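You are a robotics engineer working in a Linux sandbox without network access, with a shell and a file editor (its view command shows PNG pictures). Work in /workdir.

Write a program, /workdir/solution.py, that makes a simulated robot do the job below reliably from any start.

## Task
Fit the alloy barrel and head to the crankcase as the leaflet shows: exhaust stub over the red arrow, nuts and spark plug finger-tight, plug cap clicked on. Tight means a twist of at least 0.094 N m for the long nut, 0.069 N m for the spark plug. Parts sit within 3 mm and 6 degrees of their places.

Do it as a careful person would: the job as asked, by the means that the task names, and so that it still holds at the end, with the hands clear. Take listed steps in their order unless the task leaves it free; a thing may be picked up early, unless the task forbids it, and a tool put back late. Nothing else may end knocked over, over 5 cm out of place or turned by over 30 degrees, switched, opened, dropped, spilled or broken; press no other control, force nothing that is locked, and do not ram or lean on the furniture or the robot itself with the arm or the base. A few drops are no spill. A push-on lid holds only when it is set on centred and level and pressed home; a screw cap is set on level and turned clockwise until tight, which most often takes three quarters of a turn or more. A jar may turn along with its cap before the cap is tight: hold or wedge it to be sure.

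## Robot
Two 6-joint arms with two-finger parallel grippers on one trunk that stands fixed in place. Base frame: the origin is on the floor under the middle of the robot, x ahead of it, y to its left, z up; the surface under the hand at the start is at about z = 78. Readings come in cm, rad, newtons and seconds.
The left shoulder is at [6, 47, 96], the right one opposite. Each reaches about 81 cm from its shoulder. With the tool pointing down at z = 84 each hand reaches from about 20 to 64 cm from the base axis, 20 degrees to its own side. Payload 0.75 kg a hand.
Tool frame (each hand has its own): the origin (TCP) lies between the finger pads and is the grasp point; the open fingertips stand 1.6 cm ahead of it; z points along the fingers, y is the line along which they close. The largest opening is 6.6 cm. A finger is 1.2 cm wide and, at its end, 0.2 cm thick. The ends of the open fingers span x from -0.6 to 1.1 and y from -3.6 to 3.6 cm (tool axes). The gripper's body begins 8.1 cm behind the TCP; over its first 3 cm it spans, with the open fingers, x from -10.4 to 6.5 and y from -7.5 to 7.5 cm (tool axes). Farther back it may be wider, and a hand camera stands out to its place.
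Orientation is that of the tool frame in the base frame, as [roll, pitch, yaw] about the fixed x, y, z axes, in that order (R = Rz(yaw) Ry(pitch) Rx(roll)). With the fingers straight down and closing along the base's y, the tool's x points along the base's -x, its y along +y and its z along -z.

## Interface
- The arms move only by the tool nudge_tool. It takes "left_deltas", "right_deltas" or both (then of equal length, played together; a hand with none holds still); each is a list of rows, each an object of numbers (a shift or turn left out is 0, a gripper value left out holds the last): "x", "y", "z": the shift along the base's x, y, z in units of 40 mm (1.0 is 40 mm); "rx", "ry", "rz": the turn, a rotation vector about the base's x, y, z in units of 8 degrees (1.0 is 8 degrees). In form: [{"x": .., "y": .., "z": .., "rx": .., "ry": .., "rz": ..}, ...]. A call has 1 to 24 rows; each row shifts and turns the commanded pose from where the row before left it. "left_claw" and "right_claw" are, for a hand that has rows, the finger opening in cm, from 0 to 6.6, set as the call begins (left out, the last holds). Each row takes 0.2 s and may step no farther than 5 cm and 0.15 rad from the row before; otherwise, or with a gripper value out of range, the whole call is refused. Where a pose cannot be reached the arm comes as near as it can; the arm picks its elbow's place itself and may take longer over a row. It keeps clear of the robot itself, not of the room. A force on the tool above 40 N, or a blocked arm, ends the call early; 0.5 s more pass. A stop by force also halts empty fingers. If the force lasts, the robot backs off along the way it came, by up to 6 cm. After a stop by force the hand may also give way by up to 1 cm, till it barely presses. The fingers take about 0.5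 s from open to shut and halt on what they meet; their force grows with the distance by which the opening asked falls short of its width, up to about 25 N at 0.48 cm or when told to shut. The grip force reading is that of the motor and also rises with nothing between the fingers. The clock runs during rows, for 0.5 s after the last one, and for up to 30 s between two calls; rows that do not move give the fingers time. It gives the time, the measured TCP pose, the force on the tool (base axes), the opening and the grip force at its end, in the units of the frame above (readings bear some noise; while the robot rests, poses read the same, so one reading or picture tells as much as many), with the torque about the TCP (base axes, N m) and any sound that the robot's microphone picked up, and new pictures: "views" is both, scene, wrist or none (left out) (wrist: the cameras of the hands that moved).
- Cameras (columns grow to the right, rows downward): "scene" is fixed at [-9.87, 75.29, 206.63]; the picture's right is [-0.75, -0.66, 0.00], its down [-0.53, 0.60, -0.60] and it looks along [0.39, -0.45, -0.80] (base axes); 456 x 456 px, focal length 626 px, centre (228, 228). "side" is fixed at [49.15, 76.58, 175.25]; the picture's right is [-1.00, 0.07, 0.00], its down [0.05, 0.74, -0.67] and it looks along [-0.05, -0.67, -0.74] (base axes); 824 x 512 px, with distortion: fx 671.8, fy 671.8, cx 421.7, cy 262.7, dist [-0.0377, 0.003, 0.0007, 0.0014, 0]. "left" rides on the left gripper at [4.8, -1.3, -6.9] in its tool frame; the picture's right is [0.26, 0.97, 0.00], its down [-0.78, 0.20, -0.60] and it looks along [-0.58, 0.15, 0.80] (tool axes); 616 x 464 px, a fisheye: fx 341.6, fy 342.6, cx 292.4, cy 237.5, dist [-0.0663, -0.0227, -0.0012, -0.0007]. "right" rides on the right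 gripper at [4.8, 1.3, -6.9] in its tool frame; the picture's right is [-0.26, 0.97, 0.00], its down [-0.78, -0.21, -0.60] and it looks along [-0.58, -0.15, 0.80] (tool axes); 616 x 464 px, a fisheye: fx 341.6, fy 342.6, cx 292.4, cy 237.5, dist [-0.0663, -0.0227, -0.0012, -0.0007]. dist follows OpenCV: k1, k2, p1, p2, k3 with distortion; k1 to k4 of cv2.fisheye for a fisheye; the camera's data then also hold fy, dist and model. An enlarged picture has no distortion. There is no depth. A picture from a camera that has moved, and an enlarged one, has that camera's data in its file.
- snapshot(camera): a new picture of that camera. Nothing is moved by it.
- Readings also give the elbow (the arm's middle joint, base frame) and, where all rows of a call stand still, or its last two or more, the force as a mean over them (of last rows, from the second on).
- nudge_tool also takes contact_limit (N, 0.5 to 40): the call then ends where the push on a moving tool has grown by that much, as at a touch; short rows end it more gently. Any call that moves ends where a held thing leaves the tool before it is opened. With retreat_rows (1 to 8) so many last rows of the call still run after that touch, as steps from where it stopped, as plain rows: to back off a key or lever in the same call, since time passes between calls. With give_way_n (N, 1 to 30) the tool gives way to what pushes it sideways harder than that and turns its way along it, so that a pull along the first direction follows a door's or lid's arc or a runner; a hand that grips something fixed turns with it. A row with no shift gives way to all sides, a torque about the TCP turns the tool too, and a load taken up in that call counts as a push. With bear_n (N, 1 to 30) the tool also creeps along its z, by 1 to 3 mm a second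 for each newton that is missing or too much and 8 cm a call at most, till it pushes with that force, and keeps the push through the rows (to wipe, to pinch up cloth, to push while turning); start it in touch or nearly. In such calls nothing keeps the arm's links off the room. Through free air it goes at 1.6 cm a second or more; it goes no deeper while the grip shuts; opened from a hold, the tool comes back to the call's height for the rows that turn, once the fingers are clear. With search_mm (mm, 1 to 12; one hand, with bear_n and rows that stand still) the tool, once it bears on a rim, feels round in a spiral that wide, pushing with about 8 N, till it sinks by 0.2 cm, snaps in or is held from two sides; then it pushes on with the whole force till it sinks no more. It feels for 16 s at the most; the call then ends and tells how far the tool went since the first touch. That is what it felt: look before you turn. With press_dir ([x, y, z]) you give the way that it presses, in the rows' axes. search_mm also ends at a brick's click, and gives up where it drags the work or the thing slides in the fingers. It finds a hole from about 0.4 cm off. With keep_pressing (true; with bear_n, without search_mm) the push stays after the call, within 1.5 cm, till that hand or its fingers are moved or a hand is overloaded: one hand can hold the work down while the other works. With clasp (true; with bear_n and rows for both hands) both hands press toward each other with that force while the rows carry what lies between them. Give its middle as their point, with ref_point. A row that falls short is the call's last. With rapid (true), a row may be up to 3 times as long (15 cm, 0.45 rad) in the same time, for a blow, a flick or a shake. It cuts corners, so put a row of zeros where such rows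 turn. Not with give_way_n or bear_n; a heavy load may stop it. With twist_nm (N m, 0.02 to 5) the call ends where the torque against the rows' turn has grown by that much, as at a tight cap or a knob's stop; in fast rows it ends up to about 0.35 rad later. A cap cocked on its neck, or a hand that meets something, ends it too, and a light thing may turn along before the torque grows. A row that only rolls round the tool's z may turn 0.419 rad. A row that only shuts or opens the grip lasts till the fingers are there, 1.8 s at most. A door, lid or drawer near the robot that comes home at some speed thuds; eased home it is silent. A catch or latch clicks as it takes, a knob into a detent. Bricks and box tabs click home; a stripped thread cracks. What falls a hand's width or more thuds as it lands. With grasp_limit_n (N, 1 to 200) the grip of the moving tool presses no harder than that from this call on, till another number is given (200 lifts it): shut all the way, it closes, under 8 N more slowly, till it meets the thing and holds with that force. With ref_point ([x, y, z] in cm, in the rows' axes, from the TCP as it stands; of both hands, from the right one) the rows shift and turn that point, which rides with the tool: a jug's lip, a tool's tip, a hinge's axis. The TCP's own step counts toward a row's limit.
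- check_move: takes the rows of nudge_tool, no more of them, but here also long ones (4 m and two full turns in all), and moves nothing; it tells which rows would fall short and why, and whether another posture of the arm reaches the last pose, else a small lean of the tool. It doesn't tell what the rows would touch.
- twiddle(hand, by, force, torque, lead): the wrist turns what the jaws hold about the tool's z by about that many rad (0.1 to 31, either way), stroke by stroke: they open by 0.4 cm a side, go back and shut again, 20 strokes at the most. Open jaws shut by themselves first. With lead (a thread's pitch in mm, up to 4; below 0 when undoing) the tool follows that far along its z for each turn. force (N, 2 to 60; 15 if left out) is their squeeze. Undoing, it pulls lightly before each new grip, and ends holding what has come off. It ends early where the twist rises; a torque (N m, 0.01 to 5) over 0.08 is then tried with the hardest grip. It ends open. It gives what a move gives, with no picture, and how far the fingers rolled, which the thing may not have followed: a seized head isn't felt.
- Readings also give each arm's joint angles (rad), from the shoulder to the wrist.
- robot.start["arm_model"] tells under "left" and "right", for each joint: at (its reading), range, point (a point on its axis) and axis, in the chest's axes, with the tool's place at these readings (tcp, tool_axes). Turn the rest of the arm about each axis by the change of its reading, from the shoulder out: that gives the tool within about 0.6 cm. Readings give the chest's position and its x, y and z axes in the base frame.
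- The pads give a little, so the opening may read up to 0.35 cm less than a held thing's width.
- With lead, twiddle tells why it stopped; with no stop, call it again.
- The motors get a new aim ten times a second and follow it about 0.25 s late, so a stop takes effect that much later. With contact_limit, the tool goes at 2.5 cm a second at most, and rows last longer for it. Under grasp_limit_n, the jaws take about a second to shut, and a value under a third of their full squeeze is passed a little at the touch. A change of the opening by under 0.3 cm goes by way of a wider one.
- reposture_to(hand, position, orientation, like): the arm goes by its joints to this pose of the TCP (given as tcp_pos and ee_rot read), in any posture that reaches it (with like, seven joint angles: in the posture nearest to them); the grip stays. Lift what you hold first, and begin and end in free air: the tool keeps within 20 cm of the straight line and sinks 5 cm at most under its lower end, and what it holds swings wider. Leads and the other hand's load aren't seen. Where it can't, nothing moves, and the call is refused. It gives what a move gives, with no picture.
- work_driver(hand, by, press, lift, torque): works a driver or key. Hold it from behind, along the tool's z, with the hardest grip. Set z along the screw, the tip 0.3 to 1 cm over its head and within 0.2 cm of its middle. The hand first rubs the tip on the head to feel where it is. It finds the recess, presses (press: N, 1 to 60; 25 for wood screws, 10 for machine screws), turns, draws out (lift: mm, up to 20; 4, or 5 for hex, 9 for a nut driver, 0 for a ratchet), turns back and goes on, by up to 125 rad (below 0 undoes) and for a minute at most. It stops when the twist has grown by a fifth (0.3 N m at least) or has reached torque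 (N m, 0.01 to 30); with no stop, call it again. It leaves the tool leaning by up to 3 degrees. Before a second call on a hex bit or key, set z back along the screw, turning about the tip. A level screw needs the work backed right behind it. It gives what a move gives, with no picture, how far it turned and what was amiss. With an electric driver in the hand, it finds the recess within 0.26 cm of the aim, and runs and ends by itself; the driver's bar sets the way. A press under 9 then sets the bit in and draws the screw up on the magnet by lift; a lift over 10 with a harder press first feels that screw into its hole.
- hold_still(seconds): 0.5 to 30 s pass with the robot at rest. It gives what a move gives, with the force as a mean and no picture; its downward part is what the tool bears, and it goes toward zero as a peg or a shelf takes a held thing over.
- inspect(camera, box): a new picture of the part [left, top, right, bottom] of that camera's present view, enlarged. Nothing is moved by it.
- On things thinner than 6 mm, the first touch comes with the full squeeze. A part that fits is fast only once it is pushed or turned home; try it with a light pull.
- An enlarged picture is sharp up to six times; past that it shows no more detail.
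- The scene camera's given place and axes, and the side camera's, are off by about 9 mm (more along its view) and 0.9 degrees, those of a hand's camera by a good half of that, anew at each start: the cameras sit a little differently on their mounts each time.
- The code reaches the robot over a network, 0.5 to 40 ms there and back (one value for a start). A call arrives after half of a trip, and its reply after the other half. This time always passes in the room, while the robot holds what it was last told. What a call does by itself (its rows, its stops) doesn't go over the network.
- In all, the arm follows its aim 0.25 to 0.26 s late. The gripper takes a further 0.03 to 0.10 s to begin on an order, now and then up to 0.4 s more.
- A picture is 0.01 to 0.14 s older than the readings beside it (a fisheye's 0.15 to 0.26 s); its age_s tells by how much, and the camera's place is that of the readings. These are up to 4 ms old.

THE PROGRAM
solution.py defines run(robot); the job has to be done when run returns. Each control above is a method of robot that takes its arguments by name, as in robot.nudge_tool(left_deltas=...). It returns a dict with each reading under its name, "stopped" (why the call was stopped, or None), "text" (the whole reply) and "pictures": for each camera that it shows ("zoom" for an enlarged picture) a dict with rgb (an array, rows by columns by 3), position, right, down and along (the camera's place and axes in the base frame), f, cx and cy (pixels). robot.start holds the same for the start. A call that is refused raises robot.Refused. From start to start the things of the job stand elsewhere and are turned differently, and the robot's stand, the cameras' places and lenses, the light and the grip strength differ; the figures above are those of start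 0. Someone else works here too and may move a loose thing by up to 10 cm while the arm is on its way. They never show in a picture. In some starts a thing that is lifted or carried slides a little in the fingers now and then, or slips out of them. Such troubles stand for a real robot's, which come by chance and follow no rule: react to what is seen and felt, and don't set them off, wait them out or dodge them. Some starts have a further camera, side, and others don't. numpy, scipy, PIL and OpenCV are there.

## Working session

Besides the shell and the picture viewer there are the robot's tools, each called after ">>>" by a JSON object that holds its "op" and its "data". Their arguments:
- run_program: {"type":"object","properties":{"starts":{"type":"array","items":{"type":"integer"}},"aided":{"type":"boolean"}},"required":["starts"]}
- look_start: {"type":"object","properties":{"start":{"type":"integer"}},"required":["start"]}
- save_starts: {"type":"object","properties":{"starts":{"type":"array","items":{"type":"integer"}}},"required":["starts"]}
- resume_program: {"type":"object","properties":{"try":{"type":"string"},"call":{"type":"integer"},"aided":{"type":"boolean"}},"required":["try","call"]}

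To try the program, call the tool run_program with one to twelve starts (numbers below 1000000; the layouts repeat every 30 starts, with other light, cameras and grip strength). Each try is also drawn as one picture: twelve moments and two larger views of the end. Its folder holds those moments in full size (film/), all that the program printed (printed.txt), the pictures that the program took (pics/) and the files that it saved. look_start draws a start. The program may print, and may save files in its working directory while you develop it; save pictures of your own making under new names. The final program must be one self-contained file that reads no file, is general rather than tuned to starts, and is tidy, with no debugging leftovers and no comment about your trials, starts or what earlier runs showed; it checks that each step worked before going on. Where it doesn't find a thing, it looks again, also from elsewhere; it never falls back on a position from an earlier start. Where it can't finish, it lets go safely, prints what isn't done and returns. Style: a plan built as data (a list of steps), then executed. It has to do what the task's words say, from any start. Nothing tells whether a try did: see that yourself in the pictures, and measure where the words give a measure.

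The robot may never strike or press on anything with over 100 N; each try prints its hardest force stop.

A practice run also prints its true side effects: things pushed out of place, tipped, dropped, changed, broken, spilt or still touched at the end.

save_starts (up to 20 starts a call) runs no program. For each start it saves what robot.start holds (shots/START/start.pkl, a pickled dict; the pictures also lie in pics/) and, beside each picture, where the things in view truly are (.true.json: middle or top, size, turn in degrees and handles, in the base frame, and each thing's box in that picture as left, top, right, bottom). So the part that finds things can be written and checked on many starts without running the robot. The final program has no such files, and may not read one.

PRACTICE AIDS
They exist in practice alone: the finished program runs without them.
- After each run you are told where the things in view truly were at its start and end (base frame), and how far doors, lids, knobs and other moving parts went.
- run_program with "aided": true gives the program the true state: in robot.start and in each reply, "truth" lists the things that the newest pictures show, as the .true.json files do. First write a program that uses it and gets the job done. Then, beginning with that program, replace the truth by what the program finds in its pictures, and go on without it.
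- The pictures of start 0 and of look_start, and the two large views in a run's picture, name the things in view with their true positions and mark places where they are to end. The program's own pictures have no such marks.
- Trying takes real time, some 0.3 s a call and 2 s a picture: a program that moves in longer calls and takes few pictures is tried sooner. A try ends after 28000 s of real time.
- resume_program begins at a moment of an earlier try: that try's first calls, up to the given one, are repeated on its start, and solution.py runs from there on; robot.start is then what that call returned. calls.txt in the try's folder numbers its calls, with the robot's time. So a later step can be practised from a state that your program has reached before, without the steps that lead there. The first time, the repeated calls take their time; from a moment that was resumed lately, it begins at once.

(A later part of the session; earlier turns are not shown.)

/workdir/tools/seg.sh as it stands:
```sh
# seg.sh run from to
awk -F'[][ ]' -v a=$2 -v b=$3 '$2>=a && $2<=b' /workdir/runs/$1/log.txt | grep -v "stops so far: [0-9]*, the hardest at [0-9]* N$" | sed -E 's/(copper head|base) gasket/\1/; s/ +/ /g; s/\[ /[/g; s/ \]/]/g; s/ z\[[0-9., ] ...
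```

>>> {"op": "run_program", "data": {"starts": [451,460,469,483,492,493,500,501,475,504,476,502], "aided": true}}

```text
start 451: the program ran to its end; ended at 2044 s after 1474 calls; force stops 0; side effects: none; picture: runs/047_start451/film.png
truly, at the start (base frame, cm): crankcase middle [55.9, -4.4, 89.2], turned 12.0 degrees; base gasket middle [41.2, 16.5, 80.1], turned -84.0 degrees; alloy barrel middle [55.2, -21.7, 83.2], turned 0.0 degrees; copper head gasket middle [55.0, 16.0, 80.0], turned -98.0 degrees; cylinder head middle [40.3, -30.5, 80.7], turned 53.0 degrees; long nut middle [40.4, 25.1, 80.7], turned -127.0 degrees; long nut middle [39.6, -19.5, 80.7], turned -128.0 degrees; long nut middle [33.7, 24.7, 78.6], turned -127.0 degrees; long nut middle [38.8, 5.7, 80.7], turned -169.0 degrees; spark plug middle [42.6, 33.9, 81.2], turned 73.0 degrees; plug cap middle [33.9, 33.2, 79.0], turned 50.0 degrees; engine parts board middle [49.0, -1.0, 79.3], turned -90.0 degrees; vice jaw middle [32.0, -64.0, 85.0], slid to 0.0 (shut 0.0, open 8.0); vice screw bar middle [24.5, -64.0, 82.6], turned to 0.0 degrees (shut 0.0, open 200.0)
truly, at the end (base frame, cm): crankcase middle [44.6, -24.0, 89.2], turned -37.0 degrees; base gasket middle [44.6, -24.0, 90.1], turned -126.0 degrees; alloy barrel middle [44.2, -24.6, 92.9], turned -36.0 degrees; copper head gasket middle [44.6, -24.0, 97.0], turned -36.0 degrees; cylinder head middle [44.5, -24.0, 98.5], turned 144.0 degrees; long nut middle [45.2, -27.9, 99.7], turned 29.0 degrees; long nut middle [48.5, -23.4, 99.7], turned -31.0 degrees; long nut middle [44.0, -20.1, 99.7], turned -47.0 degrees; long nut middle [40.7, -24.6, 99.7], turned -148.0 degrees; spark plug middle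 [44.5, -24.0, 100.8], turned 158.0 degrees; plug cap middle [44.5, -24.0, 103.3], turned 117.0 degrees; vice jaw middle [32.0, -64.0, 85.0], slid to 0.0 (shut 0.0, open 8.0); vice screw bar middle [24.5, -64.0, 82.6], turned to 0.0 degrees (shut 0.0, open 200.0)
truly, parts that move: vice jaw slides from 0 (shut) to 80 (open) mm: 0 at the start, 0 to 0 on the way, 0 at the end; vice screw bar turns from 0 (shut) to 200 (open) degrees: 0 at the start, 0 to 0 on the way, 0 at the end; top spares chest drawer slides from 0 (shut) to 315 (open) mm: 0 at the start, 0 to 0 on the way, 0 at the end; parts scale tare button slides from 0 (shut) to 2 (open) mm: -0 at the start, -0 to -0 on the way, -0 at the end
Setback in 'tighten a long nut': the right arm was stopped in row 7 (right hand): the held thing left the tool; the commanded pose is now the measured one
Setback in 'click the plug cap on': the right arm was stopped in row 8 (right hand): the held thing left the tool; the commanded pose is now the measured one
DONE

start 460: the program ran to its end; ended at 1881 s after 1469 calls; force stops 0; side effects: none; picture: runs/047_start460/film.png
truly, at the start (base frame, cm): crankcase middle [54.0, -11.0, 89.2], turned -90.0 degrees; base gasket middle [41.2, 6.5, 80.1], turned -84.0 degrees; alloy barrel middle [60.4, -29.1, 83.2], turned -17.0 degrees; copper head gasket middle [55.0, 6.0, 80.0], turned -98.0 degrees; cylinder head middle [41.7, -39.4, 80.7], turned 175.0 degrees; long nut middle [32.9, -31.4, 79.5], turned 30.0 degrees; long nut middle [38.2, 23.3, 78.6], turned -33.0 degrees; long nut middle [63.5, -10.1, 79.5], turned 104.0 degrees; long nut middle [36.7, -5.4, 80.7], turned 108.0 degrees; spark plug middle [54.1, 20.0, 82.4],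 turned 2.0 degrees; plug cap middle [42.1, 20.4, 81.7], turned -9.0 degrees; engine parts board middle [49.0, -11.0, 79.3], turned -90.0 degrees
truly, at the end (base frame, cm): crankcase middle [48.3, -30.7, 89.2], turned -80.0 degrees; base gasket middle [48.2, -30.6, 90.1], turned -169.0 degrees; alloy barrel middle [47.6, -30.8, 92.9], turned -79.0 degrees; copper head gasket middle [48.3, -30.7, 97.0], turned 101.0 degrees; cylinder head middle [48.2, -30.7, 98.5], turned 101.0 degrees; long nut middle [51.5, -32.9, 99.7], turned 173.0 degrees; long nut middle [46.0, -34.0, 99.7], turned 132.0 degrees; long nut middle [50.5, -27.4, 99.7], turned 128.0 degrees; long nut middle [45.0, -28.5, 99.7], turned 15.0 degrees; spark plug middle [48.2, -30.7, 100.8], turned 45.0 degrees; plug cap middle [48.2, -30.7, 103.3], turned 118.0 degrees
truly, parts that move: parts scale tare button slides from 0 (shut) to 2 (open) mm: -0 at the start, -0 to -0 on the way, -0 at the end; vice jaw slides from 0 (shut) to 80 (open) mm: 0 at the start, 0 to 0 on the way, 0 at the end; vice screw bar turns from 0 (shut) to 200 (open) degrees: 0 at the start, 0 to 0 on the way, 0 at the end; top spares chest drawer slides from 0 (shut) to 315 (open) mm: 0 at the start, 0 to 0 on the way, 0 at the end
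Setback in 'fit the barrel': the engine is not where it was
Setback in 'fit the barrel': the engine is not where it was
Setback in 'fit the barrel': the engine is not where it was
DONE

start 469: the program ran to its end; ended at 1959 s after 1463 calls; force stops 0; side effects: none; picture: runs/047_start469/film.png
truly, at the start (base frame, cm): crankcase middle [54.0, -1.0, 89.2], turned -90.0 degrees; base gasket middle [41.2, 16.5, 80.1], turned -84.0 degrees; alloy barrel middle [58.7, -29.7, 83.2], turned 85.0 degrees; copper head gasket middle [55.0, 16.0, 80.0], turned -98.0 degrees; cylinder head middle [37.8, -22.4, 80.7], turned 35.0 degrees; long nut middle [57.5, -10.9, 80.7], turned 132.0 degrees; long nut middle [34.7, -5.5, 79.5], turned 87.0 degrees; long nut middle [64.1, 0.6, 79.5], turned 125.0 degrees; long nut middle [33.8, 4.9, 78.7], turned 119.0 degrees; spark plug middle [50.7, 35.0, 81.2], turned -122.0 degrees; plug cap middle [35.8, 29.3, 81.7], turned -58.0 degrees; engine parts board middle [49.0, -1.0, 79.3], turned -90.0 degrees
truly, at the end (base frame, cm): crankcase middle [44.6, -23.8, 89.2], turned -88.0 degrees; base gasket middle [44.6, -23.8, 90.1], turned 92.0 degrees; alloy barrel middle [43.9, -23.8, 92.9], turned -88.0 degrees; copper head gasket middle [44.6, -23.9, 97.0], turned -88.0 degrees; cylinder head middle [44.6, -23.9, 98.5], turned -88.0 degrees; long nut middle [41.7, -21.1, 99.7], turned -39.0 degrees; long nut middle [47.5, -26.5, 99.7], turned 24.0 degrees; long nut middle [41.9, -26.7, 99.7], turned -23.0 degrees; long nut middle [47.3, -20.9, 99.7], turned 138.0 degrees; spark plug middle [44.6, -23.9, 100.8], turned 1.0 degrees; plug cap middle [44.6, -23.9, 103.3], turned -142.0 degrees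; vice jaw middle [32.0, -64.0, 85.0], slid to 0.0 (shut 0.0, open 8.0); vice screw bar middle [24.5, -64.0, 82.6], turned to 0.0 degrees (shut 0.0, open 200.0)
truly, parts that move: vice jaw slides from 0 (shut) to 80 (open) mm: 0 at the start, 0 to 0 on the way, 0 at the end; vice screw bar turns from 0 (shut) to 200 (open) degrees: 0 at the start, 0 to 0 on the way, 0 at the end; top spares chest drawer slides from 0 (shut) to 315 (open) mm: 0 at the start, 0 to 0 on the way, 0 at the end
Setback in 'draw the crankcase within reach': the right arm was stopped in row 8 (right hand): the held thing left the tool; the commanded pose is now the measured one
Setback in 'tighten a long nut': the right arm was stopped in row 7 (right hand): the held thing left the tool; the commanded pose is now the measured one
DONE

start 483: the program ran to its end; ended at 2032 s after 1506 calls; force stops 0; side effects: none; picture: runs/047_start483/film.png
truly, at the start (base frame, cm): crankcase middle [54.0, 4.0, 89.2], turned -90.0 degrees; base gasket middle [41.2, 21.5, 80.1], turned -84.0 degrees; alloy barrel middle [60.5, -18.3, 83.2], turned 141.0 degrees; copper head gasket middle [55.0, 21.0, 80.0], turned -98.0 degrees; cylinder head middle [39.3, -23.5, 80.7], turned -78.0 degrees; long nut middle [43.6, 30.5, 80.7], turned 32.0 degrees; long nut middle [56.2, -6.5, 80.7], turned -78.0 degrees; long nut middle [36.3, -5.9, 80.7], turned -154.0 degrees; long nut middle [33.6, 26.2, 79.5], turned 45.0 degrees; spark plug middle [40.5, 39.5, 81.2], turned 37.0 degrees; plug cap middle [54.5, 28.7, 81.7], turned 158.0 degrees; engine parts board middle [49.0, 4.0, 79.3], turned -90.0 degrees
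truly, at the end (base frame, cm): crankcase middle [41.7, -18.4, 89.2], turned 16.0 degrees; base gasket middle [41.7, -18.4, 90.1], turned -74.0 degrees; alloy barrel middle [41.9, -19.1, 92.9], turned 16.0 degrees; copper head gasket middle [41.8, -18.5, 97.0], turned -165.0 degrees; cylinder head middle [41.7, -18.5, 98.5], turned 16.0 degrees; long nut middle [45.2, -20.4, 99.7], turned -9.0 degrees; long nut middle [39.8, -21.9, 99.7], turned 98.0 degrees; long nut middle [43.6, -15.0, 99.7], turned 89.0 degrees; long nut middle [38.3, -16.5, 99.7], turned 94.0 degrees; spark plug middle [41.7, -18.5, 100.8], turned -44.0 degrees; plug cap middle [41.7, -18.5, 103.3], turned -178.0 degrees; vice jaw middle [31.9, -59.0, 85.0], slid to 0.0 (shut 0.0, open 8.0); vice screw bar middle [24.5, -59.0, 82.6], turned to 0.0 degrees (shut 0.0, open 200.0)
truly, parts that move: vice jaw slides from 0 (shut) to 80 (open) mm: 0 at the start, 0 to 0 on the way, 0 at the end; vice screw bar turns from 0 (shut) to 200 (open) degrees: 0 at the start, 0 to 0 on the way, 0 at the end; top spares chest drawer slides from 0 (shut) to 315 (open) mm: 0 at the start, 0 to 0 on the way, 0 at the end
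Setback in 'tighten a long nut': the right arm was stopped in row 7 (right hand): the held thing left the tool; the commanded pose is now the measured one
Setback in 'tighten a long nut': the right arm was stopped in row 1 (right hand): the held thing left the tool; the commanded pose is now the measured one
DONE

start 492: the program ran to its end; ended at 1755 s after 1278 calls; force stops 0; side effects: none; picture: runs/047_start492/film.png
truly, at the start (base frame, cm): crankcase middle [54.0, -11.0, 89.2], turned -90.0 degrees; base gasket middle [41.2, 6.5, 80.1], turned -84.0 degrees; alloy barrel middle [61.2, -33.7, 83.2], turned 122.0 degrees; copper head gasket middle [55.0, 6.0, 80.0], turned -98.0 degrees; cylinder head middle [44.3, -37.0, 80.7], turned 4.0 degrees; long nut middle [34.4, -13.3, 79.5], turned 93.0 degrees; long nut middle [45.0, -17.0, 80.7], turned -4.0 degrees; long nut middle [37.5, -7.1, 80.7], turned 36.0 degrees; long nut middle [32.5, -5.0, 79.5], turned -179.0 degrees; spark plug middle [48.9, 23.1, 81.2], turned 135.0 degrees; plug cap middle [39.5, 17.1, 81.7], turned -82.0 degrees; engine parts board middle [49.0, -11.0, 79.3], turned -90.0 degrees
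truly, at the end (base frame, cm): crankcase middle [48.3, -29.5, 89.2], turned -91.0 degrees; base gasket middle [48.4, -29.5, 90.1], turned 179.0 degrees; alloy barrel middle [47.6, -29.5, 92.9], turned -91.0 degrees; copper head gasket middle [48.3, -29.5, 97.0], turned 88.0 degrees; cylinder head middle [48.4, -29.5, 98.5], turned -91.0 degrees; long nut middle [51.0, -32.3, 99.7], turned 92.0 degrees; long nut middle [45.4, -32.2, 99.7], turned -178.0 degrees; long nut middle [51.2, -26.7, 99.7], turned -48.0 degrees; long nut middle [45.6, -26.6, 99.7], turned 138.0 degrees; spark plug middle [48.4, -29.5, 100.8], turned 44.0 degrees; plug cap middle [48.4, -29.5, 103.3], turned -124.0 degrees
truly, parts that move: parts scale tare button slides from 0 (shut) to 2 (open) mm: -0 at the start, -0 to -0 on the way, -0 at the end; vice jaw slides from 0 (shut) to 80 (open) mm: 0 at the start, 0 to 0 on the way, 0 at the end; vice screw bar turns from 0 (shut) to 200 (open) degrees: 0 at the start, 0 to 0 on the way, 0 at the end; top spares chest drawer slides from 0 (shut) to 315 (open) mm: 0 at the start, 0 to 0 on the way, 0 at the end
Setback in 'tighten a long nut': the engine is not where it was
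DONE

start 493: the program ran to its end; ended at 1904 s after 1445 calls; force stops 0; side effects: none; picture: runs/047_start493/film.png
truly, at the start (base frame, cm): crankcase middle [54.0, 4.0, 89.2], turned -90.0 degrees; base gasket middle [41.2, 21.5, 80.1], turned -84.0 degrees; alloy barrel middle [59.2, -15.8, 83.2], turned 126.0 degrees; copper head gasket middle [55.0, 21.0, 80.0], turned -98.0 degrees; cylinder head middle [40.6, -25.4, 80.7], turned -15.0 degrees; long nut middle [50.3, 29.7, 80.7], turned 1.0 degrees; long nut middle [33.3, -11.9, 79.5], turned 59.0 degrees; long nut middle [38.4, 31.8, 80.7], turned -25.0 degrees; long nut middle [36.7, -2.2, 80.7], turned 20.0 degrees; spark plug middle [59.6, 29.0, 82.4], turned 71.0 degrees; plug cap middle [59.1, 32.9, 81.7], turned 144.0 degrees; engine parts board middle [49.0, 4.0, 79.3], turned -90.0 degrees
truly, at the end (base frame, cm): crankcase middle [41.6, -19.2, 89.2], turned 14.0 degrees; base gasket middle [41.6, -19.2, 90.1], turned -166.0 degrees; alloy barrel middle [41.8, -19.9, 92.9], turned 14.0 degrees; copper head gasket middle [41.6, -19.3, 97.0], turned -167.0 degrees; cylinder head middle [41.6, -19.3, 98.5], turned 14.0 degrees; long nut middle [45.0, -21.2, 99.7], turned -3.0 degrees; long nut middle [43.6, -15.8, 99.7], turned 91.0 degrees; long nut middle [38.2, -17.2, 99.7], turned 19.0 degrees; long nut middle [39.6, -22.6, 99.7], turned -24.0 degrees; spark plug middle [41.6, -19.3, 100.8], turned -47.0 degrees; plug cap middle [41.6, -19.3, 103.3], turned 69.0 degrees; vice jaw middle [31.9, -59.0, 85.0], slid to 0.0 (shut 0.0, open 8.0); vice screw bar middle [24.5, -59.0, 82.6], turned to 0.0 degrees (shut 0.0, open 200.0)
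truly, parts that move: vice jaw slides from 0 (shut) to 80 (open) mm: 0 at the start, 0 to 0 on the way, 0 at the end; vice screw bar turns from 0 (shut) to 200 (open) degrees: 0 at the start, 0 to 0 on the way, 0 at the end; top spares chest drawer slides from 0 (shut) to 315 (open) mm: 0 at the start, 0 to 0 on the way, 0 at the end
Setback in 'draw the crankcase within reach': the alloy barrel slipped out of the fingers
Setback in 'draw the crankcase within reach': the right arm was stopped in row 1 (right hand): the held thing left the tool; the commanded pose is now the measured one
DONE

start 500: the program ran to its end; ended at 1924 s after 1439 calls; force stops 0; side effects: none; picture: runs/047_start500/film.png
truly, at the start (base frame, cm): crankcase middle [54.0, -1.0, 89.2], turned -90.0 degrees; base gasket middle [41.2, 16.5, 80.1], turned -84.0 degrees; alloy barrel middle [61.6, -28.4, 83.2], turned 150.0 degrees; copper head gasket middle [55.0, 16.0, 80.0], turned -98.0 degrees; cylinder head middle [41.8, -21.0, 80.7], turned -85.0 degrees; long nut middle [32.8, -3.7, 79.5], turned -95.0 degrees; long nut middle [34.0, 27.3, 79.5], turned -105.0 degrees; long nut middle [44.3, -11.2, 80.7], turned 14.0 degrees; long nut middle [64.5, -14.9, 79.5], turned -36.0 degrees; spark plug middle [44.3, 2.8, 82.4], turned 59.0 degrees; plug cap middle [49.6, 29.7, 81.7], turned 45.0 degrees; engine parts board middle [49.0, -1.0, 79.3], turned -90.0 degrees
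truly, at the end (base frame, cm): crankcase middle [44.0, -20.5, 89.2], turned -6.0 degrees; base gasket middle [44.0, -20.6, 90.1], turned 175.0 degrees; alloy barrel middle [43.9, -21.2, 92.9], turned -6.0 degrees; copper head gasket middle [43.9, -20.6, 97.0], turned -6.0 degrees; cylinder head middle [43.9, -20.6, 98.5], turned -6.0 degrees; long nut middle [41.4, -17.5, 99.7], turned -155.0 degrees; long nut middle [46.5, -23.6, 99.7], turned -50.0 degrees; long nut middle [47.0, -18.0, 99.7], turned 71.0 degrees; spark plug middle [43.9, -20.6, 100.8], turned 52.0 degrees; plug cap middle [43.9, -20.6, 103.3], turned -174.0 degrees; vice jaw middle [32.0, -64.0, 85.0], slid to 0.0 (shut 0.0, open 8.0); vice screw bar middle [24.5, -64.0, 82.6], turned to 0.0 degrees (shut 0.0, open 200.0)
truly, parts that move: vice jaw slides from 0 (shut) to 80 (open) mm: 0 at the start, 0 to 0 on the way, 0 at the end; vice screw bar turns from 0 (shut) to 200 (open) degrees: 0 at the start, 0 to 0 on the way, 0 at the end; top spares chest drawer slides from 0 (shut) to 315 (open) mm: 0 at the start, 0 to 0 on the way, 0 at the end
Setback in 'tighten a long nut': the right arm was stopped in row 7 (right hand): the held thing left the tool; the commanded pose is now the measured one
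Setback in 'screw the spark plug in': the spark plug is not where it was
DONE

start 501: the program ran to its end; ended at 1810 s after 1370 calls; force stops 0; side effects: none; picture: runs/047_start501/film.png
truly, at the start (base frame, cm): crankcase middle [54.0, 4.0, 89.2], turned -90.0 degrees; base gasket middle [41.2, 21.5, 80.1], turned -84.0 degrees; alloy barrel middle [61.2, -15.2, 83.2], turned -4.0 degrees; copper head gasket middle [55.0, 21.0, 80.0], turned -98.0 degrees; cylinder head middle [39.9, -24.2, 80.7], turned 96.0 degrees; long nut middle [34.7, 11.7, 79.5], turned -126.0 degrees; long nut middle [50.1, 32.2, 80.7], turned -65.0 degrees; long nut middle [41.3, -16.0, 80.7], turned -174.0 degrees; long nut middle [52.3, -21.3, 80.7], turned 146.0 degrees; spark plug middle [37.0, 35.4, 82.4], turned 69.0 degrees; plug cap middle [40.7, 39.3, 80.5], turned -107.0 degrees; engine parts board middle [49.0, 4.0, 79.3], turned -90.0 degrees
truly, at the end (base frame, cm): crankcase middle [42.4, -17.7, 89.2], turned 6.0 degrees; base gasket middle [42.4, -17.8, 90.1], turned -174.0 degrees; alloy barrel middle [42.4, -18.4, 92.9], turned 7.0 degrees; copper head gasket middle [42.3, -17.8, 97.0], turned 6.0 degrees; cylinder head middle [42.3, -17.8, 98.5], turned -174.0 degrees; long nut middle [39.3, -15.2, 99.7], turned 26.0 degrees; long nut middle [45.5, -20.2, 99.7], turned -21.0 degrees; long nut middle [44.8, -14.6, 99.7], turned 126.0 degrees; long nut middle [39.9, -20.8, 99.7], turned 73.0 degrees; spark plug middle [42.3, -17.8, 100.8], turned 79.0 degrees; plug cap middle [42.3, -17.8, 103.3], turned -111.0 degrees; vice jaw middle [32.0, -59.0, 85.0], slid to 0.0 (shut 0.0, open 8.0); vice screw bar middle [24.5, -59.0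, 82.6], turned to 0.0 degrees (shut 0.0, open 200.0)
truly, parts that move: vice jaw slides from 0 (shut) to 80 (open) mm: 0 at the start, 0 to 0 on the way, 0 at the end; vice screw bar turns from 0 (shut) to 200 (open) degrees: 0 at the start, 0 to 0 on the way, 0 at the end; top spares chest drawer slides from 0 (shut) to 315 (open) mm: 0 at the start, 0 to 0 on the way, 0 at the end
DONE

start 475: the program ran to its end; ended at 1901 s after 1438 calls; force stops 0; side effects: none; picture: runs/047_start475/film.png
truly, at the start (base frame, cm): crankcase middle [59.0, -11.0, 89.2], turned -90.0 degrees; base gasket middle [46.2, 6.5, 80.1], turned -84.0 degrees; alloy barrel middle [61.6, -36.9, 83.2], turned -26.0 degrees; copper head gasket middle [60.0, 6.0, 80.0], turned -98.0 degrees; cylinder head middle [42.9, -28.8, 80.7], turned -82.0 degrees; long nut middle [65.8, 14.5, 80.7], turned -29.0 degrees; long nut middle [54.3, 14.9, 80.7], turned -146.0 degrees; long nut middle [56.1, -20.9, 80.7], turned -60.0 degrees; long nut middle [42.1, -4.2, 80.7], turned -69.0 degrees; spark plug middle [38.6, 3.6, 81.2], turned 104.0 degrees; plug cap middle [60.9, 14.3, 81.7], turned 47.0 degrees; engine parts board middle [54.0, -11.0, 79.3], turned -90.0 degrees; parts scale tare button middle [64.9, 59.5, 79.9], slid to -0.0 (shut 0.0, open 0.2); parts scale middle [73.5, 65.0, 78.9], turned -90.0 degrees
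truly, at the end (base frame, cm): crankcase middle [50.0, -35.8, 89.2], turned -79.0 degrees; base gasket middle [49.9, -35.9, 90.1], turned -79.0 degrees; alloy barrel middle [49.3, -35.9, 92.9], turned -79.0 degrees; copper head gasket middle [50.0, -35.8, 97.0], turned 100.0 degrees; cylinder head middle [50.0, -35.8, 98.5], turned -79.0 degrees; long nut middle [47.8, -39.1, 99.7], turned -167.0 degrees; long nut middle [52.2, -32.5, 99.7], turned -64.0 degrees; long nut middle [46.7, -33.6, 99.7], turned -15.0 degrees; long nut middle [53.3, -38.0, 99.7], turned -128.0 degrees; spark plug middle [50.0, -35.8, 100.8], turned -22.0 degrees; plug cap middle [50.0, -35.8, 103.3], turned 57.0 degrees
truly, parts that move: parts scale tare button slides from 0 (shut) to 2 (open) mm: -0 at the start, -0 to -0 on the way, -0 at the end; vice jaw slides from 0 (shut) to 80 (open) mm: 0 at the start, 0 to 0 on the way, 0 at the end; vice screw bar turns from 0 (shut) to 200 (open) degrees: 0 at the start, 0 to 0 on the way, 0 at the end
Setback in 'fit the base gasket': the fingers missed the base gasket
Setback in 'run a long nut down': the long nut slipped out of the fingers
Setback in 'run a long nut down': the right arm was stopped in row 2 (right hand): the held thing left the tool; the commanded pose is now the measured one
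DONE

start 504: the program ran to its end; ended at 1605 s after 1175 calls; force stops 0; side effects: none; picture: runs/047_start504/film.png
truly, at the start (base frame, cm): crankcase middle [59.5, -21.2, 88.9], turned -166.0 degrees; base gasket middle [36.2, 1.5, 80.1], turned -84.0 degrees; alloy barrel middle [57.5, -39.3, 83.2], turned 86.0 degrees; copper head gasket middle [50.0, 1.0, 80.0], turned -98.0 degrees; cylinder head middle [38.1, -34.3, 80.7], turned -158.0 degrees; long nut middle [43.9, 11.0, 80.7], turned 80.0 degrees; long nut middle [48.0, -41.6, 80.7], turned 164.0 degrees; long nut middle [32.2, -17.2, 80.7], turned -177.0 degrees; long nut middle [28.4, 6.8, 79.5], turned 34.0 degrees; spark plug middle [51.3, 19.6, 81.2], turned 129.0 degrees; plug cap middle [51.7, 10.9, 81.7], turned 168.0 degrees; engine parts board middle [44.0, -16.0, 79.3], turned -90.0 degrees; engine leaflet middle [68.6, 10.3, 91.3], turned -88.0 degrees
truly, at the end (base frame, cm): crankcase middle [46.7, -25.4, 89.2], turned -127.0 degrees; base gasket middle [46.8, -25.4, 90.1], turned -127.0 degrees; alloy barrel middle [46.2, -25.0, 92.9], turned -126.0 degrees; copper head gasket middle [46.8, -25.3, 97.0], turned -127.0 degrees; cylinder head middle [46.7, -25.4, 98.5], turned 53.0 degrees; long nut middle [42.8, -26.0, 99.7], turned 23.0 degrees; long nut middle [46.1, -21.5, 99.7], turned 148.0 degrees; long nut middle [47.3, -29.4, 99.7], turned 81.0 degrees; long nut middle [50.6, -24.9, 99.7], turned -156.0 degrees; spark plug middle [46.7, -25.4, 100.8], turned 36.0 degrees; plug cap middle [46.7, -25.4, 103.3], turned 144.0 degrees; engine parts board middle [43.9, -16.1, 79.3], turned -90.0 degrees
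truly, parts that move: vice jaw slides from 0 (shut) to 80 (open) mm: 0 at the start, 0 to 0 on the way, 0 at the end; vice screw bar turns from 0 (shut) to 200 (open) degrees: 0 at the start, 0 to 0 on the way, 0 at the end
DONE

start 476: the program ran to its end; ended at 2746 s after 2241 calls; force stops 0; side effects: te nut on the floor; picture: runs/047_start476/film.png
truly, at the start (base frame, cm): crankcase middle [63.5, -3.3, 89.0], turned 34.0 degrees; base gasket middle [40.6, 20.1, 80.1], turned -83.0 degrees; alloy barrel middle [56.5, -25.9, 83.2], turned 100.0 degrees; copper head gasket middle [54.4, 19.7, 80.0], turned -97.0 degrees; cylinder head middle [38.2, -26.0, 80.7], turned 64.0 degrees; long nut middle [35.4, -4.0, 80.7], turned 115.0 degrees; long nut middle [32.3, 5.6, 79.5], turned -62.0 degrees; long nut middle [43.4, -14.1, 80.7], turned 85.0 degrees; long nut middle [37.6, -10.1, 80.7], turned -148.0 degrees; spark plug middle [56.8, 30.9, 82.4], turned -14.0 degrees; plug cap middle [40.3, 28.2, 81.7], turned 76.0 degrees; engine parts board middle [48.6, 2.6, 79.3], turned -89.0 degrees
truly, at the end (base frame, cm): crankcase middle [42.8, -22.1, 89.2], turned -44.0 degrees; base gasket middle [42.8, -22.2, 90.1], turned -134.0 degrees; alloy barrel middle [42.3, -22.6, 92.9], turned -44.0 degrees; copper head gasket middle [42.8, -22.1, 97.0], turned -44.0 degrees; cylinder head middle [42.8, -22.1, 98.5], turned -44.0 degrees; long nut middle [42.7, -18.1, 99.7], turned 157.0 degrees; long nut middle [43.2, 39.7, 0.7], turned -164.0 degrees; long nut middle [38.8, -22.2, 99.7], turned 156.0 degrees; long nut middle [46.8, -22.0, 99.7], turned -149.0 degrees; spark plug middle [55.0, 26.1, 82.4], turned -21.0 degrees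; plug cap middle [38.3, 25.4, 81.7], turned 69.0 degrees; vice jaw middle [31.9, -59.0, 85.0], slid to 0.0 (shut 0.0, open 8.0); vice screw bar middle [24.5, -59.0, 82.6], turned to 0.0 degrees (shut 0.0, open 200.0)
truly, parts that move: vice jaw slides from 0 (shut) to 80 (open) mm: 0 at the start, 0 to 0 on the way, 0 at the end; vice screw bar turns from 0 (shut) to 200 (open) degrees: 0 at the start, 0 to 0 on the way, 0 at the end
Setback in 'fit the head': the right arm was stopped in row 14 (right hand): the held thing left the tool; the commanded pose is now the measured one
Setback in 'run a long nut down': the long nut is not where it was
Setback in 'run a long nut down': the long nut is nowhere to be seen
Setback in 'run a long nut down': the long nut is nowhere to be seen
Setback in 'run a long nut down': the fingers missed the long nut
Setback in 'run a long nut down': the fingers missed the long nut
Setback in 'run a long nut down': the long nut is not where it was
Setback in 'run a long nut down': the long nut is nowhere to be seen
FAILED 10 run a long nut down

start 502: the program ran to its end; ended at 1593 s after 1174 calls; force stops 0; side effects: none; picture: runs/047_start502/film.png
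truly, at the start (base frame, cm): crankcase middle [48.4, -15.5, 89.2], turned 91.0 degrees; base gasket middle [36.2, 6.5, 80.1], turned -84.0 degrees; alloy barrel middle [59.0, -34.9, 82.9], turned -44.0 degrees; copper head gasket middle [50.0, 6.0, 80.0], turned -98.0 degrees; cylinder head middle [36.1, -37.6, 80.7], turned 88.0 degrees; long nut middle [27.9, 4.0, 79.5], turned -38.0 degrees; long nut middle [59.2, -22.7, 79.5], turned 135.0 degrees; long nut middle [29.8, -6.3, 79.5], turned 2.0 degrees; long nut middle [48.1, -5.3, 80.7], turned 12.0 degrees; spark plug middle [52.6, 24.8, 81.2], turned 95.0 degrees; plug cap middle [45.3, 22.9, 80.5], turned 55.0 degrees; engine parts board middle [44.0, -11.0, 79.3], turned -90.0 degrees; engine leaflet middle [68.7, 12.5, 91.3], turned -89.0 degrees
truly, at the end (base frame, cm): crankcase middle [44.4, -22.7, 89.2], turned 109.0 degrees; base gasket middle [44.5, -22.7, 90.1], turned -161.0 degrees; alloy barrel middle [45.0, -22.5, 92.9], turned 109.0 degrees; copper head gasket middle [44.4, -22.7, 97.0], turned 109.0 degrees; cylinder head middle [44.4, -22.6, 98.5], turned 109.0 degrees; long nut middle [48.0, -24.4, 99.7], turned -115.0 degrees; long nut middle [42.7, -26.2, 99.7], turned -42.0 degrees; long nut middle [40.8, -20.9, 99.7], turned -43.0 degrees; long nut middle [46.1, -19.1, 99.7], turned -173.0 degrees; spark plug middle [44.4, -22.6, 100.8], turned -8.0 degrees; plug cap middle [44.4, -22.6, 103.3], turned -166.0 degrees; engine parts board middle [43.9, -11.1, 79.3], turned -90.0 degrees
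truly, parts that move: vice jaw slides from 0 (shut) to 80 (open) mm: 0 at the start, 0 to 0 on the way, 0 at the end; vice screw bar turns from 0 (shut) to 200 (open) degrees: 0 at the start, 0 to 0 on the way, 0 at the end; top spares chest drawer slides from 0 (shut) to 315 (open) mm: 0 at the start, 0 to 0 on the way, 0 at the end
DONE
```

```bash
cd /workdir; grep -n "Setback\|STEP" runs/047_start476/log.txt | cut -c1-150; grep "long nut" runs/047_start476/log.txt | grep "true \[3[0-3]\.\|true \[29" | sed -E 's/ +/ /g' | cut -c1-170 | head -40
```

```text
1:[0 0s] STEP 0 learn the errors of the arms cpu 2
31:[100 160s] STEP 1 find the parts cpu 11
55:[145 213s] STEP 2 draw the crankcase within reach cpu 27
120:[386 515s] STEP 3 fit the base gasket cpu 44
144:[455 596s] STEP 4 fit the barrel cpu 47
162:[499 647s] STEP 5 fit the head gasket cpu 52
187:[555 713s] STEP 6 fit the head cpu 54
196:[575 738s] !! Setback in 'fit the head': the right arm was stopped in row 14 (right hand): the held thing left the tool; the commanded pose is now
218:[641 829s] STEP 7 run a long nut down cpu 84
254:[711 941s] STEP 8 run a long nut down cpu 87
290:[772 1045s] STEP 9 run a long nut down cpu 89
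326:[847 1163s] STEP 10 run a long nut down cpu 92
330:[851 1170s] !! Setback in 'run a long nut down': the long nut is not where it was
428:[1118 1460s] !! Setback in 'run a long nut down': the long nut is nowhere to be seen
507:[1348 1732s] !! Setback in 'run a long nut down': the long nut is nowhere to be seen
618:[1641 2054s] !! Setback in 'run a long nut down': the fingers missed the long nut
639:[1689 2117s] !! Setback in 'run a long nut down': the fingers missed the long nut
739:[1970 2443s] !! Setback in 'run a long nut down': the long nut is not where it was
838:[2241 2746s] !! Setback in 'run a long nut down': the long nut is nowhere to be seen
[145 213s] examine l long nut m0.83 n146 True [32.71 5.79 79.47] y29.1 t0.4 | true [32.3, 5.6, 79.5] y-62.0 t0 z[78.0, 81.0]
[645 835s] refit r long nut m0.85 n150 d [-0.13 -0.02 -0.09] [-1.3 1.6 0.9] [ 31.34 -12.06 80.62] y55.9 t2.1 | true [30.8, -12.3, 80.7] y-155.0 t0 z[79.2, 82.2] 
[656 845s] grip r long nut m0.83 n104 d [-0. -0.03 -0.11] [ 0. -1.8 1.5] [ 31.34 -12.04 84.61] y54.4 t2.0 | true [30.8, -12.3, 84.6] y-155.0 t0 z[83.1, 86.1] w1.23
[777 1055s] refit r long nut m0.79 n140 d [-0.1 0.07 -0.15] [ 0.4 -0.1 -0.5] [29.83 -5.66 80.56] y17.7 t0.4 | true [29.3, -6.0, 80.7] y107.0 t0 z[79.2, 82.2] 
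[787 1064s] grip r long nut m0.95 n123 d [-0.01 -0.02 0.11] [ 0.3 -0.5 0. ] [29.75 -5.81 84.12] y17.6 t0.2 | true [29.3, -6.2, 84.3] y107.0 t0 z[82.8, 85.8] w1.21
```

```bash
cd /workdir && W=170 bash tools/seg.sh 047_start476 145 386 | grep -v "settle\|sink"; W=170 bash tools/seg.sh 047_start476 847 856
```

```text
[145 213s] examine l long nut m0.83 n146 True [32.71 5.79 79.47] y29.1 t0.4 | true [32.3, 5.6, 79.5] y-62.0 t0
[145 213s] STEP 2 draw the crankcase within reach cpu 27
[145 213s] PICK right alloy barrel [56.46 -25.57 83.2] y100.9 t0.0 lean 10 use 2 cost 0.1
[150 221s] refit r alloy barrel m0.92 n235 d [0.11 0.03 -0.05] [0.3 -0.5 -0.2] [56.57 -25.54 83.15] y100.6 t0.6 | true [56.5, -25.9, 83.2] y100.0 t0 
[166 236s] grip r alloy barrel m0.85 n202 d [-0.15 -0.01 -0.02] [1.2 0.3 -2.4] [57.3 -25.1 88.93] y101.5 t0.7 | true [57.3, -25.4, 88.9] y101.0 t1 w3.66
[169 241s] grip r alloy barrel m0.79 n173 d [0.08 0.03 0.] [-0.2 0.8 0.2] [44.03 -46. 85.13] y15.0 t0.5 | true [43.5, -47.0, 85.1] y14.0 t0 w3.67
[174 248s] RELEASE alloy barrel [44.22 -45.9 82.08] y14.4 t1.4 w 3.64 F [1.3 1. 0.1]
[178 252s] refit r alloy barrel m0.93 n219 d [0.18 0.13 0.08] [-0.8 0.6 -0.3] [44.01 -45.93 82.08] y14.7 t1.0 | true [43.4, -47.0, 82.1] y14.0 t2 
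[178 252s] PICK right cylinder head [38.68 -25.73 80.67] y64.5 t0.0 lean 0 use 2 cost 0.0
[182 257s] refit r cylinder head m0.90 n372 d [0.14 0.12 0.03] [-0.4 -0. -0.1] [38.82 -25.61 80.7] y64.5 t0.4 | true [38.2, -26.0, 80.7] y64.0 t0 
[192 267s] grip r cylinder head m0.89 n328 d [-0.03 0. -0.05] [0.3 -0.2 -0.1] [38.57 -25.68 85.53] y64.3 t0.7 | true [37.9, -26.0, 85.6] y64.0 t1 w5.85
[195 273s] grip r cylinder head m0.91 n334 d [0.01 -0. 0.04] [-0. 0.2 0.1] [53.99 -60.04 82.62] y74.9 t0.3 | true [53.2, -60.4, 82.7] y74.0 t1 w5.85
[200 278s] RELEASE cylinder head [54.21 -59.98 79.46] y75.3 t0.5 w 5.85 F [2.7 -0.1 5.9]
[204 282s] refit r cylinder head m0.92 n376 d [0.16 -0.09 0.01] [-0.3 0. 0.4] [54.21 -59.98 79.48] y75.4 t0.3 | true [53.4, -60.3, 79.5] y75.0 t0 
[204 282s] PICK right long nut [43.95 -13.75 80.7] y56.6 t0.0 lean 0 use 2 cost 0.0
[208 290s] refit r long nut m0.82 n145 d [-0.05 0.01 -0.2] [-1.4 2. -0.2] [43.9 -13.74 80.5] y56.4 t2.5 | true [43.4, -14.1, 80.7] y85.0 t0 
[224 304s] grip r long nut m0.87 n108 d [-0.05 -0.01 0.07] [0.3 -0.7 1.] [43.96 -13.73 84.19] y55.4 t0.8 | true [43.4, -14.1, 84.3] y85.0 t0 w1.24
[227 307s] grip r long nut m0.82 n102 d [-0.01 0. 0.03] [-0.1 0.6 -0.8] [50.89 -35.94 82.77] y16.0 t0.7 | true [50.1, -36.3, 82.9] y45.0 t1 w1.24
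[231 312s] RELEASE long nut [50.67 -35.97 79.36] y14.9 t0.7 w 1.23 F [-0.4 -1.1 3.7]
[235 316s] refit r long nut m0.82 n146 d [-0. -0.03 -0.09] [-0.1 -0.3 -0.1] [50.67 -35.97 79.41] y14.9 t0.3 | true [49.9, -36.3, 79.5] y44.0 t0 
[235 316s] PICK right crankcase [63.98 -2.81 88.98] y34.9 t6.1 lean 48 use 0 cost -0.5
[240 323s] refit r crankcase m0.69 n179 d [0.12 0.03 -0.18] [0.3 -0.8 0.1] [64.1 -2.79 88.81] y35.0 t5.3 | true [63.5, -3.3, 89.0] y34.0 t6 
[262 349s] RELEASE crankcase [60.94 -11.58 88.84] y37.2 t4.8 w 0.52 F [1. 0.8 2.4]
[266 354s] refit r crankcase m0.83 n289 d [-0.23 0.1 0.07] [0.2 2.1 5.3] [61.88 -11.8 88.97] y25.7 t2.2 | true [61.3, -12.3, 89.1] y25.0 t3 
[266 354s] PICK right crankcase [61.88 -11.8 88.97] y25.7 t2.2 lean 54 use 0 cost -1.0
[269 360s] refit r crankcase m0.82 n225 d [-0.01 0.13 0.04] [0.9 0.4 -0.1] [61.88 -11.67 89.01] y25.7 t2.7 | true [61.3, -12.3, 89.1] y25.0 t3 
[293 386s] RELEASE crankcase [53.96 -15.49 89.04] y24.0 t1.6 w 0.55 F [-2.4 0.3 0.9]
[297 391s] refit r crankcase m0.89 n307 d [-0.15 0.29 0.1] [0.1 0.8 4.9] [55.48 -16.42 89.07] y-0.9 t0.8 | true [54.9, -16.9, 89.1] y-1.0 t1 
[297 391s] PICK right crankcase [55.48 -16.42 89.16] y-0.9 t0.0 lean 30 use 1 cost -0.5
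[301 400s] refit r crankcase m0.90 n350 d [-0.03 -0.03 -0.08] [-0. 1. -0.] [55.45 -16.45 89.08] y-0.9 t1.0 | true [54.9, -16.9, 89.1] y-1.0 t1 
[320 421s] nudge_tool {} heard: thud
[325 428s] RELEASE crankcase [48.33 -21.1 89.18] y-4.1 t0.6 w 0.54 F [-0.3 1.8 0.5]
[329 433s] refit r crankcase m0.92 n342 d [-0.24 0.51 0.02] [-0. -0. 6.9] [48.62 -21.4 89.2] y-11.3 t0.1 | true [48.0, -21.8, 89.2] y-12.0 t0 
[329 433s] PICK right crankcase [48.62 -21.4 89.16] y-11.3 t0.0 lean 30 use 1 cost -0.9
[332 440s] refit r crankcase m0.93 n432 d [0.01 -0.03 0.06] [-0.1 -0. -0.] [48.64 -21.43 89.22] y-11.4 t0.1 | true [48.0, -21.8, 89.2] y-12.0 t0 
[352 463s] RELEASE crankcase [42.98 -19.64 89.07] y-14.5 t0.6 w 0.53 F [1.6 0.4 2.4]
[356 468s] refit r crankcase m0.91 n445 d [0.05 -0.68 0.22] [0. -0.1 -7.7] [43.52 -21.7 89.25] y-43.7 t0.1 | true [42.9, -22.1, 89.2] y-44.0 t0 
[364 478s] BOARD [43.82 -0.73] -6.1 ([43.3, -1.1, 79.3], -6.0)
[371 486s] refit r crankcase m0.88 n626 d [0.03 0.02 0.03] [0.3 0.1 0.2] [43.55 -21.69 89.19] y-43.5 t0.3 | true [42.9, -22.1, 89.2] y-44.0 t0 
[374 490s] refit r crankcase m0.89 n625 d [-0.02 0.03 0.14] [-0.1 -0.2 -0.2] [43.53 -21.63 89.29] y-43.7 t0.2 | true [42.9, -22.1, 89.2] y-44.0 t0 
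[378 497s] refit r crankcase m0.84 n607 d [-0.02 -0.11 -0.04] [-0.1 -0.1 -0.1] [43.53 -21.79 89.12] y-43.7 t0.1 | true [42.9, -22.1, 89.2] y-44.0 t0 
[381 502s] refit r crankcase m0.89 n630 d [-0.03 -0.09 0.01] [-0. -0. 0.] [43.48 -21.8 89.17] y-43.7 t0.0 | true [42.9, -22.1, 89.2] y-44.0 t0 
[386 515s] refit r crankcase m0.85 n590 d [0.06 0.05 0.11] [0.1 0. 0.] [43.56 -21.68 89.28] y-43.7 t0.2 | true [42.9, -22.1, 89.2] y-44.0 t0 
[386 515s] STEP 3 fit the base cpu 44
[386 515s] PICK left base [37.9 17.49 80.07] y-0.1 t0.0 lean 0 use 2 cost 0.0
[847 1163s] refit r long nut m0.95 n146 d [-0.01 0.05 -0.08] [1.2 -0.7 -8.2] [43.32 -17.74 99.59] y-51.9 t1.4 | true [42.7, -18.1, 99.7] y157.0 t0 
[847 1163s] STEP 10 run a long nut down cpu 92
[847 1163s] PICK right long nut [32.71 5.79 79.5] y29.1 t0.0 lean 0 use 2 cost 0.0
[851 1170s] refit r long nut m-0.30 n0 BAD d [0. 0. 0.] [0. 0. 0.] [32.71 5.79 79.5] y29.1 t0.0 | true [42.7, -18.1, 99.7] y157.0 t0 
[851 1170s] examine r long nut m0.31 n58 False [31.25 6.12 80.87] y-6.1 t25.0 | true [42.7, -18.1, 99.7] y157.0 t0
[851 1170s] !! Setback in 'run a long nut down': the long nut is not where it was
[851 1170s] RECOVER
[856 1178s] refit r crankcase m0.91 n1017 d [-0.02 0.01 -0.] [-0. -0.1 -0.1] [43.39 -21.73 89.13] y-43.7 t0.0 | true [42.8, -22.1, 89.2] y-44.0 t0 
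```

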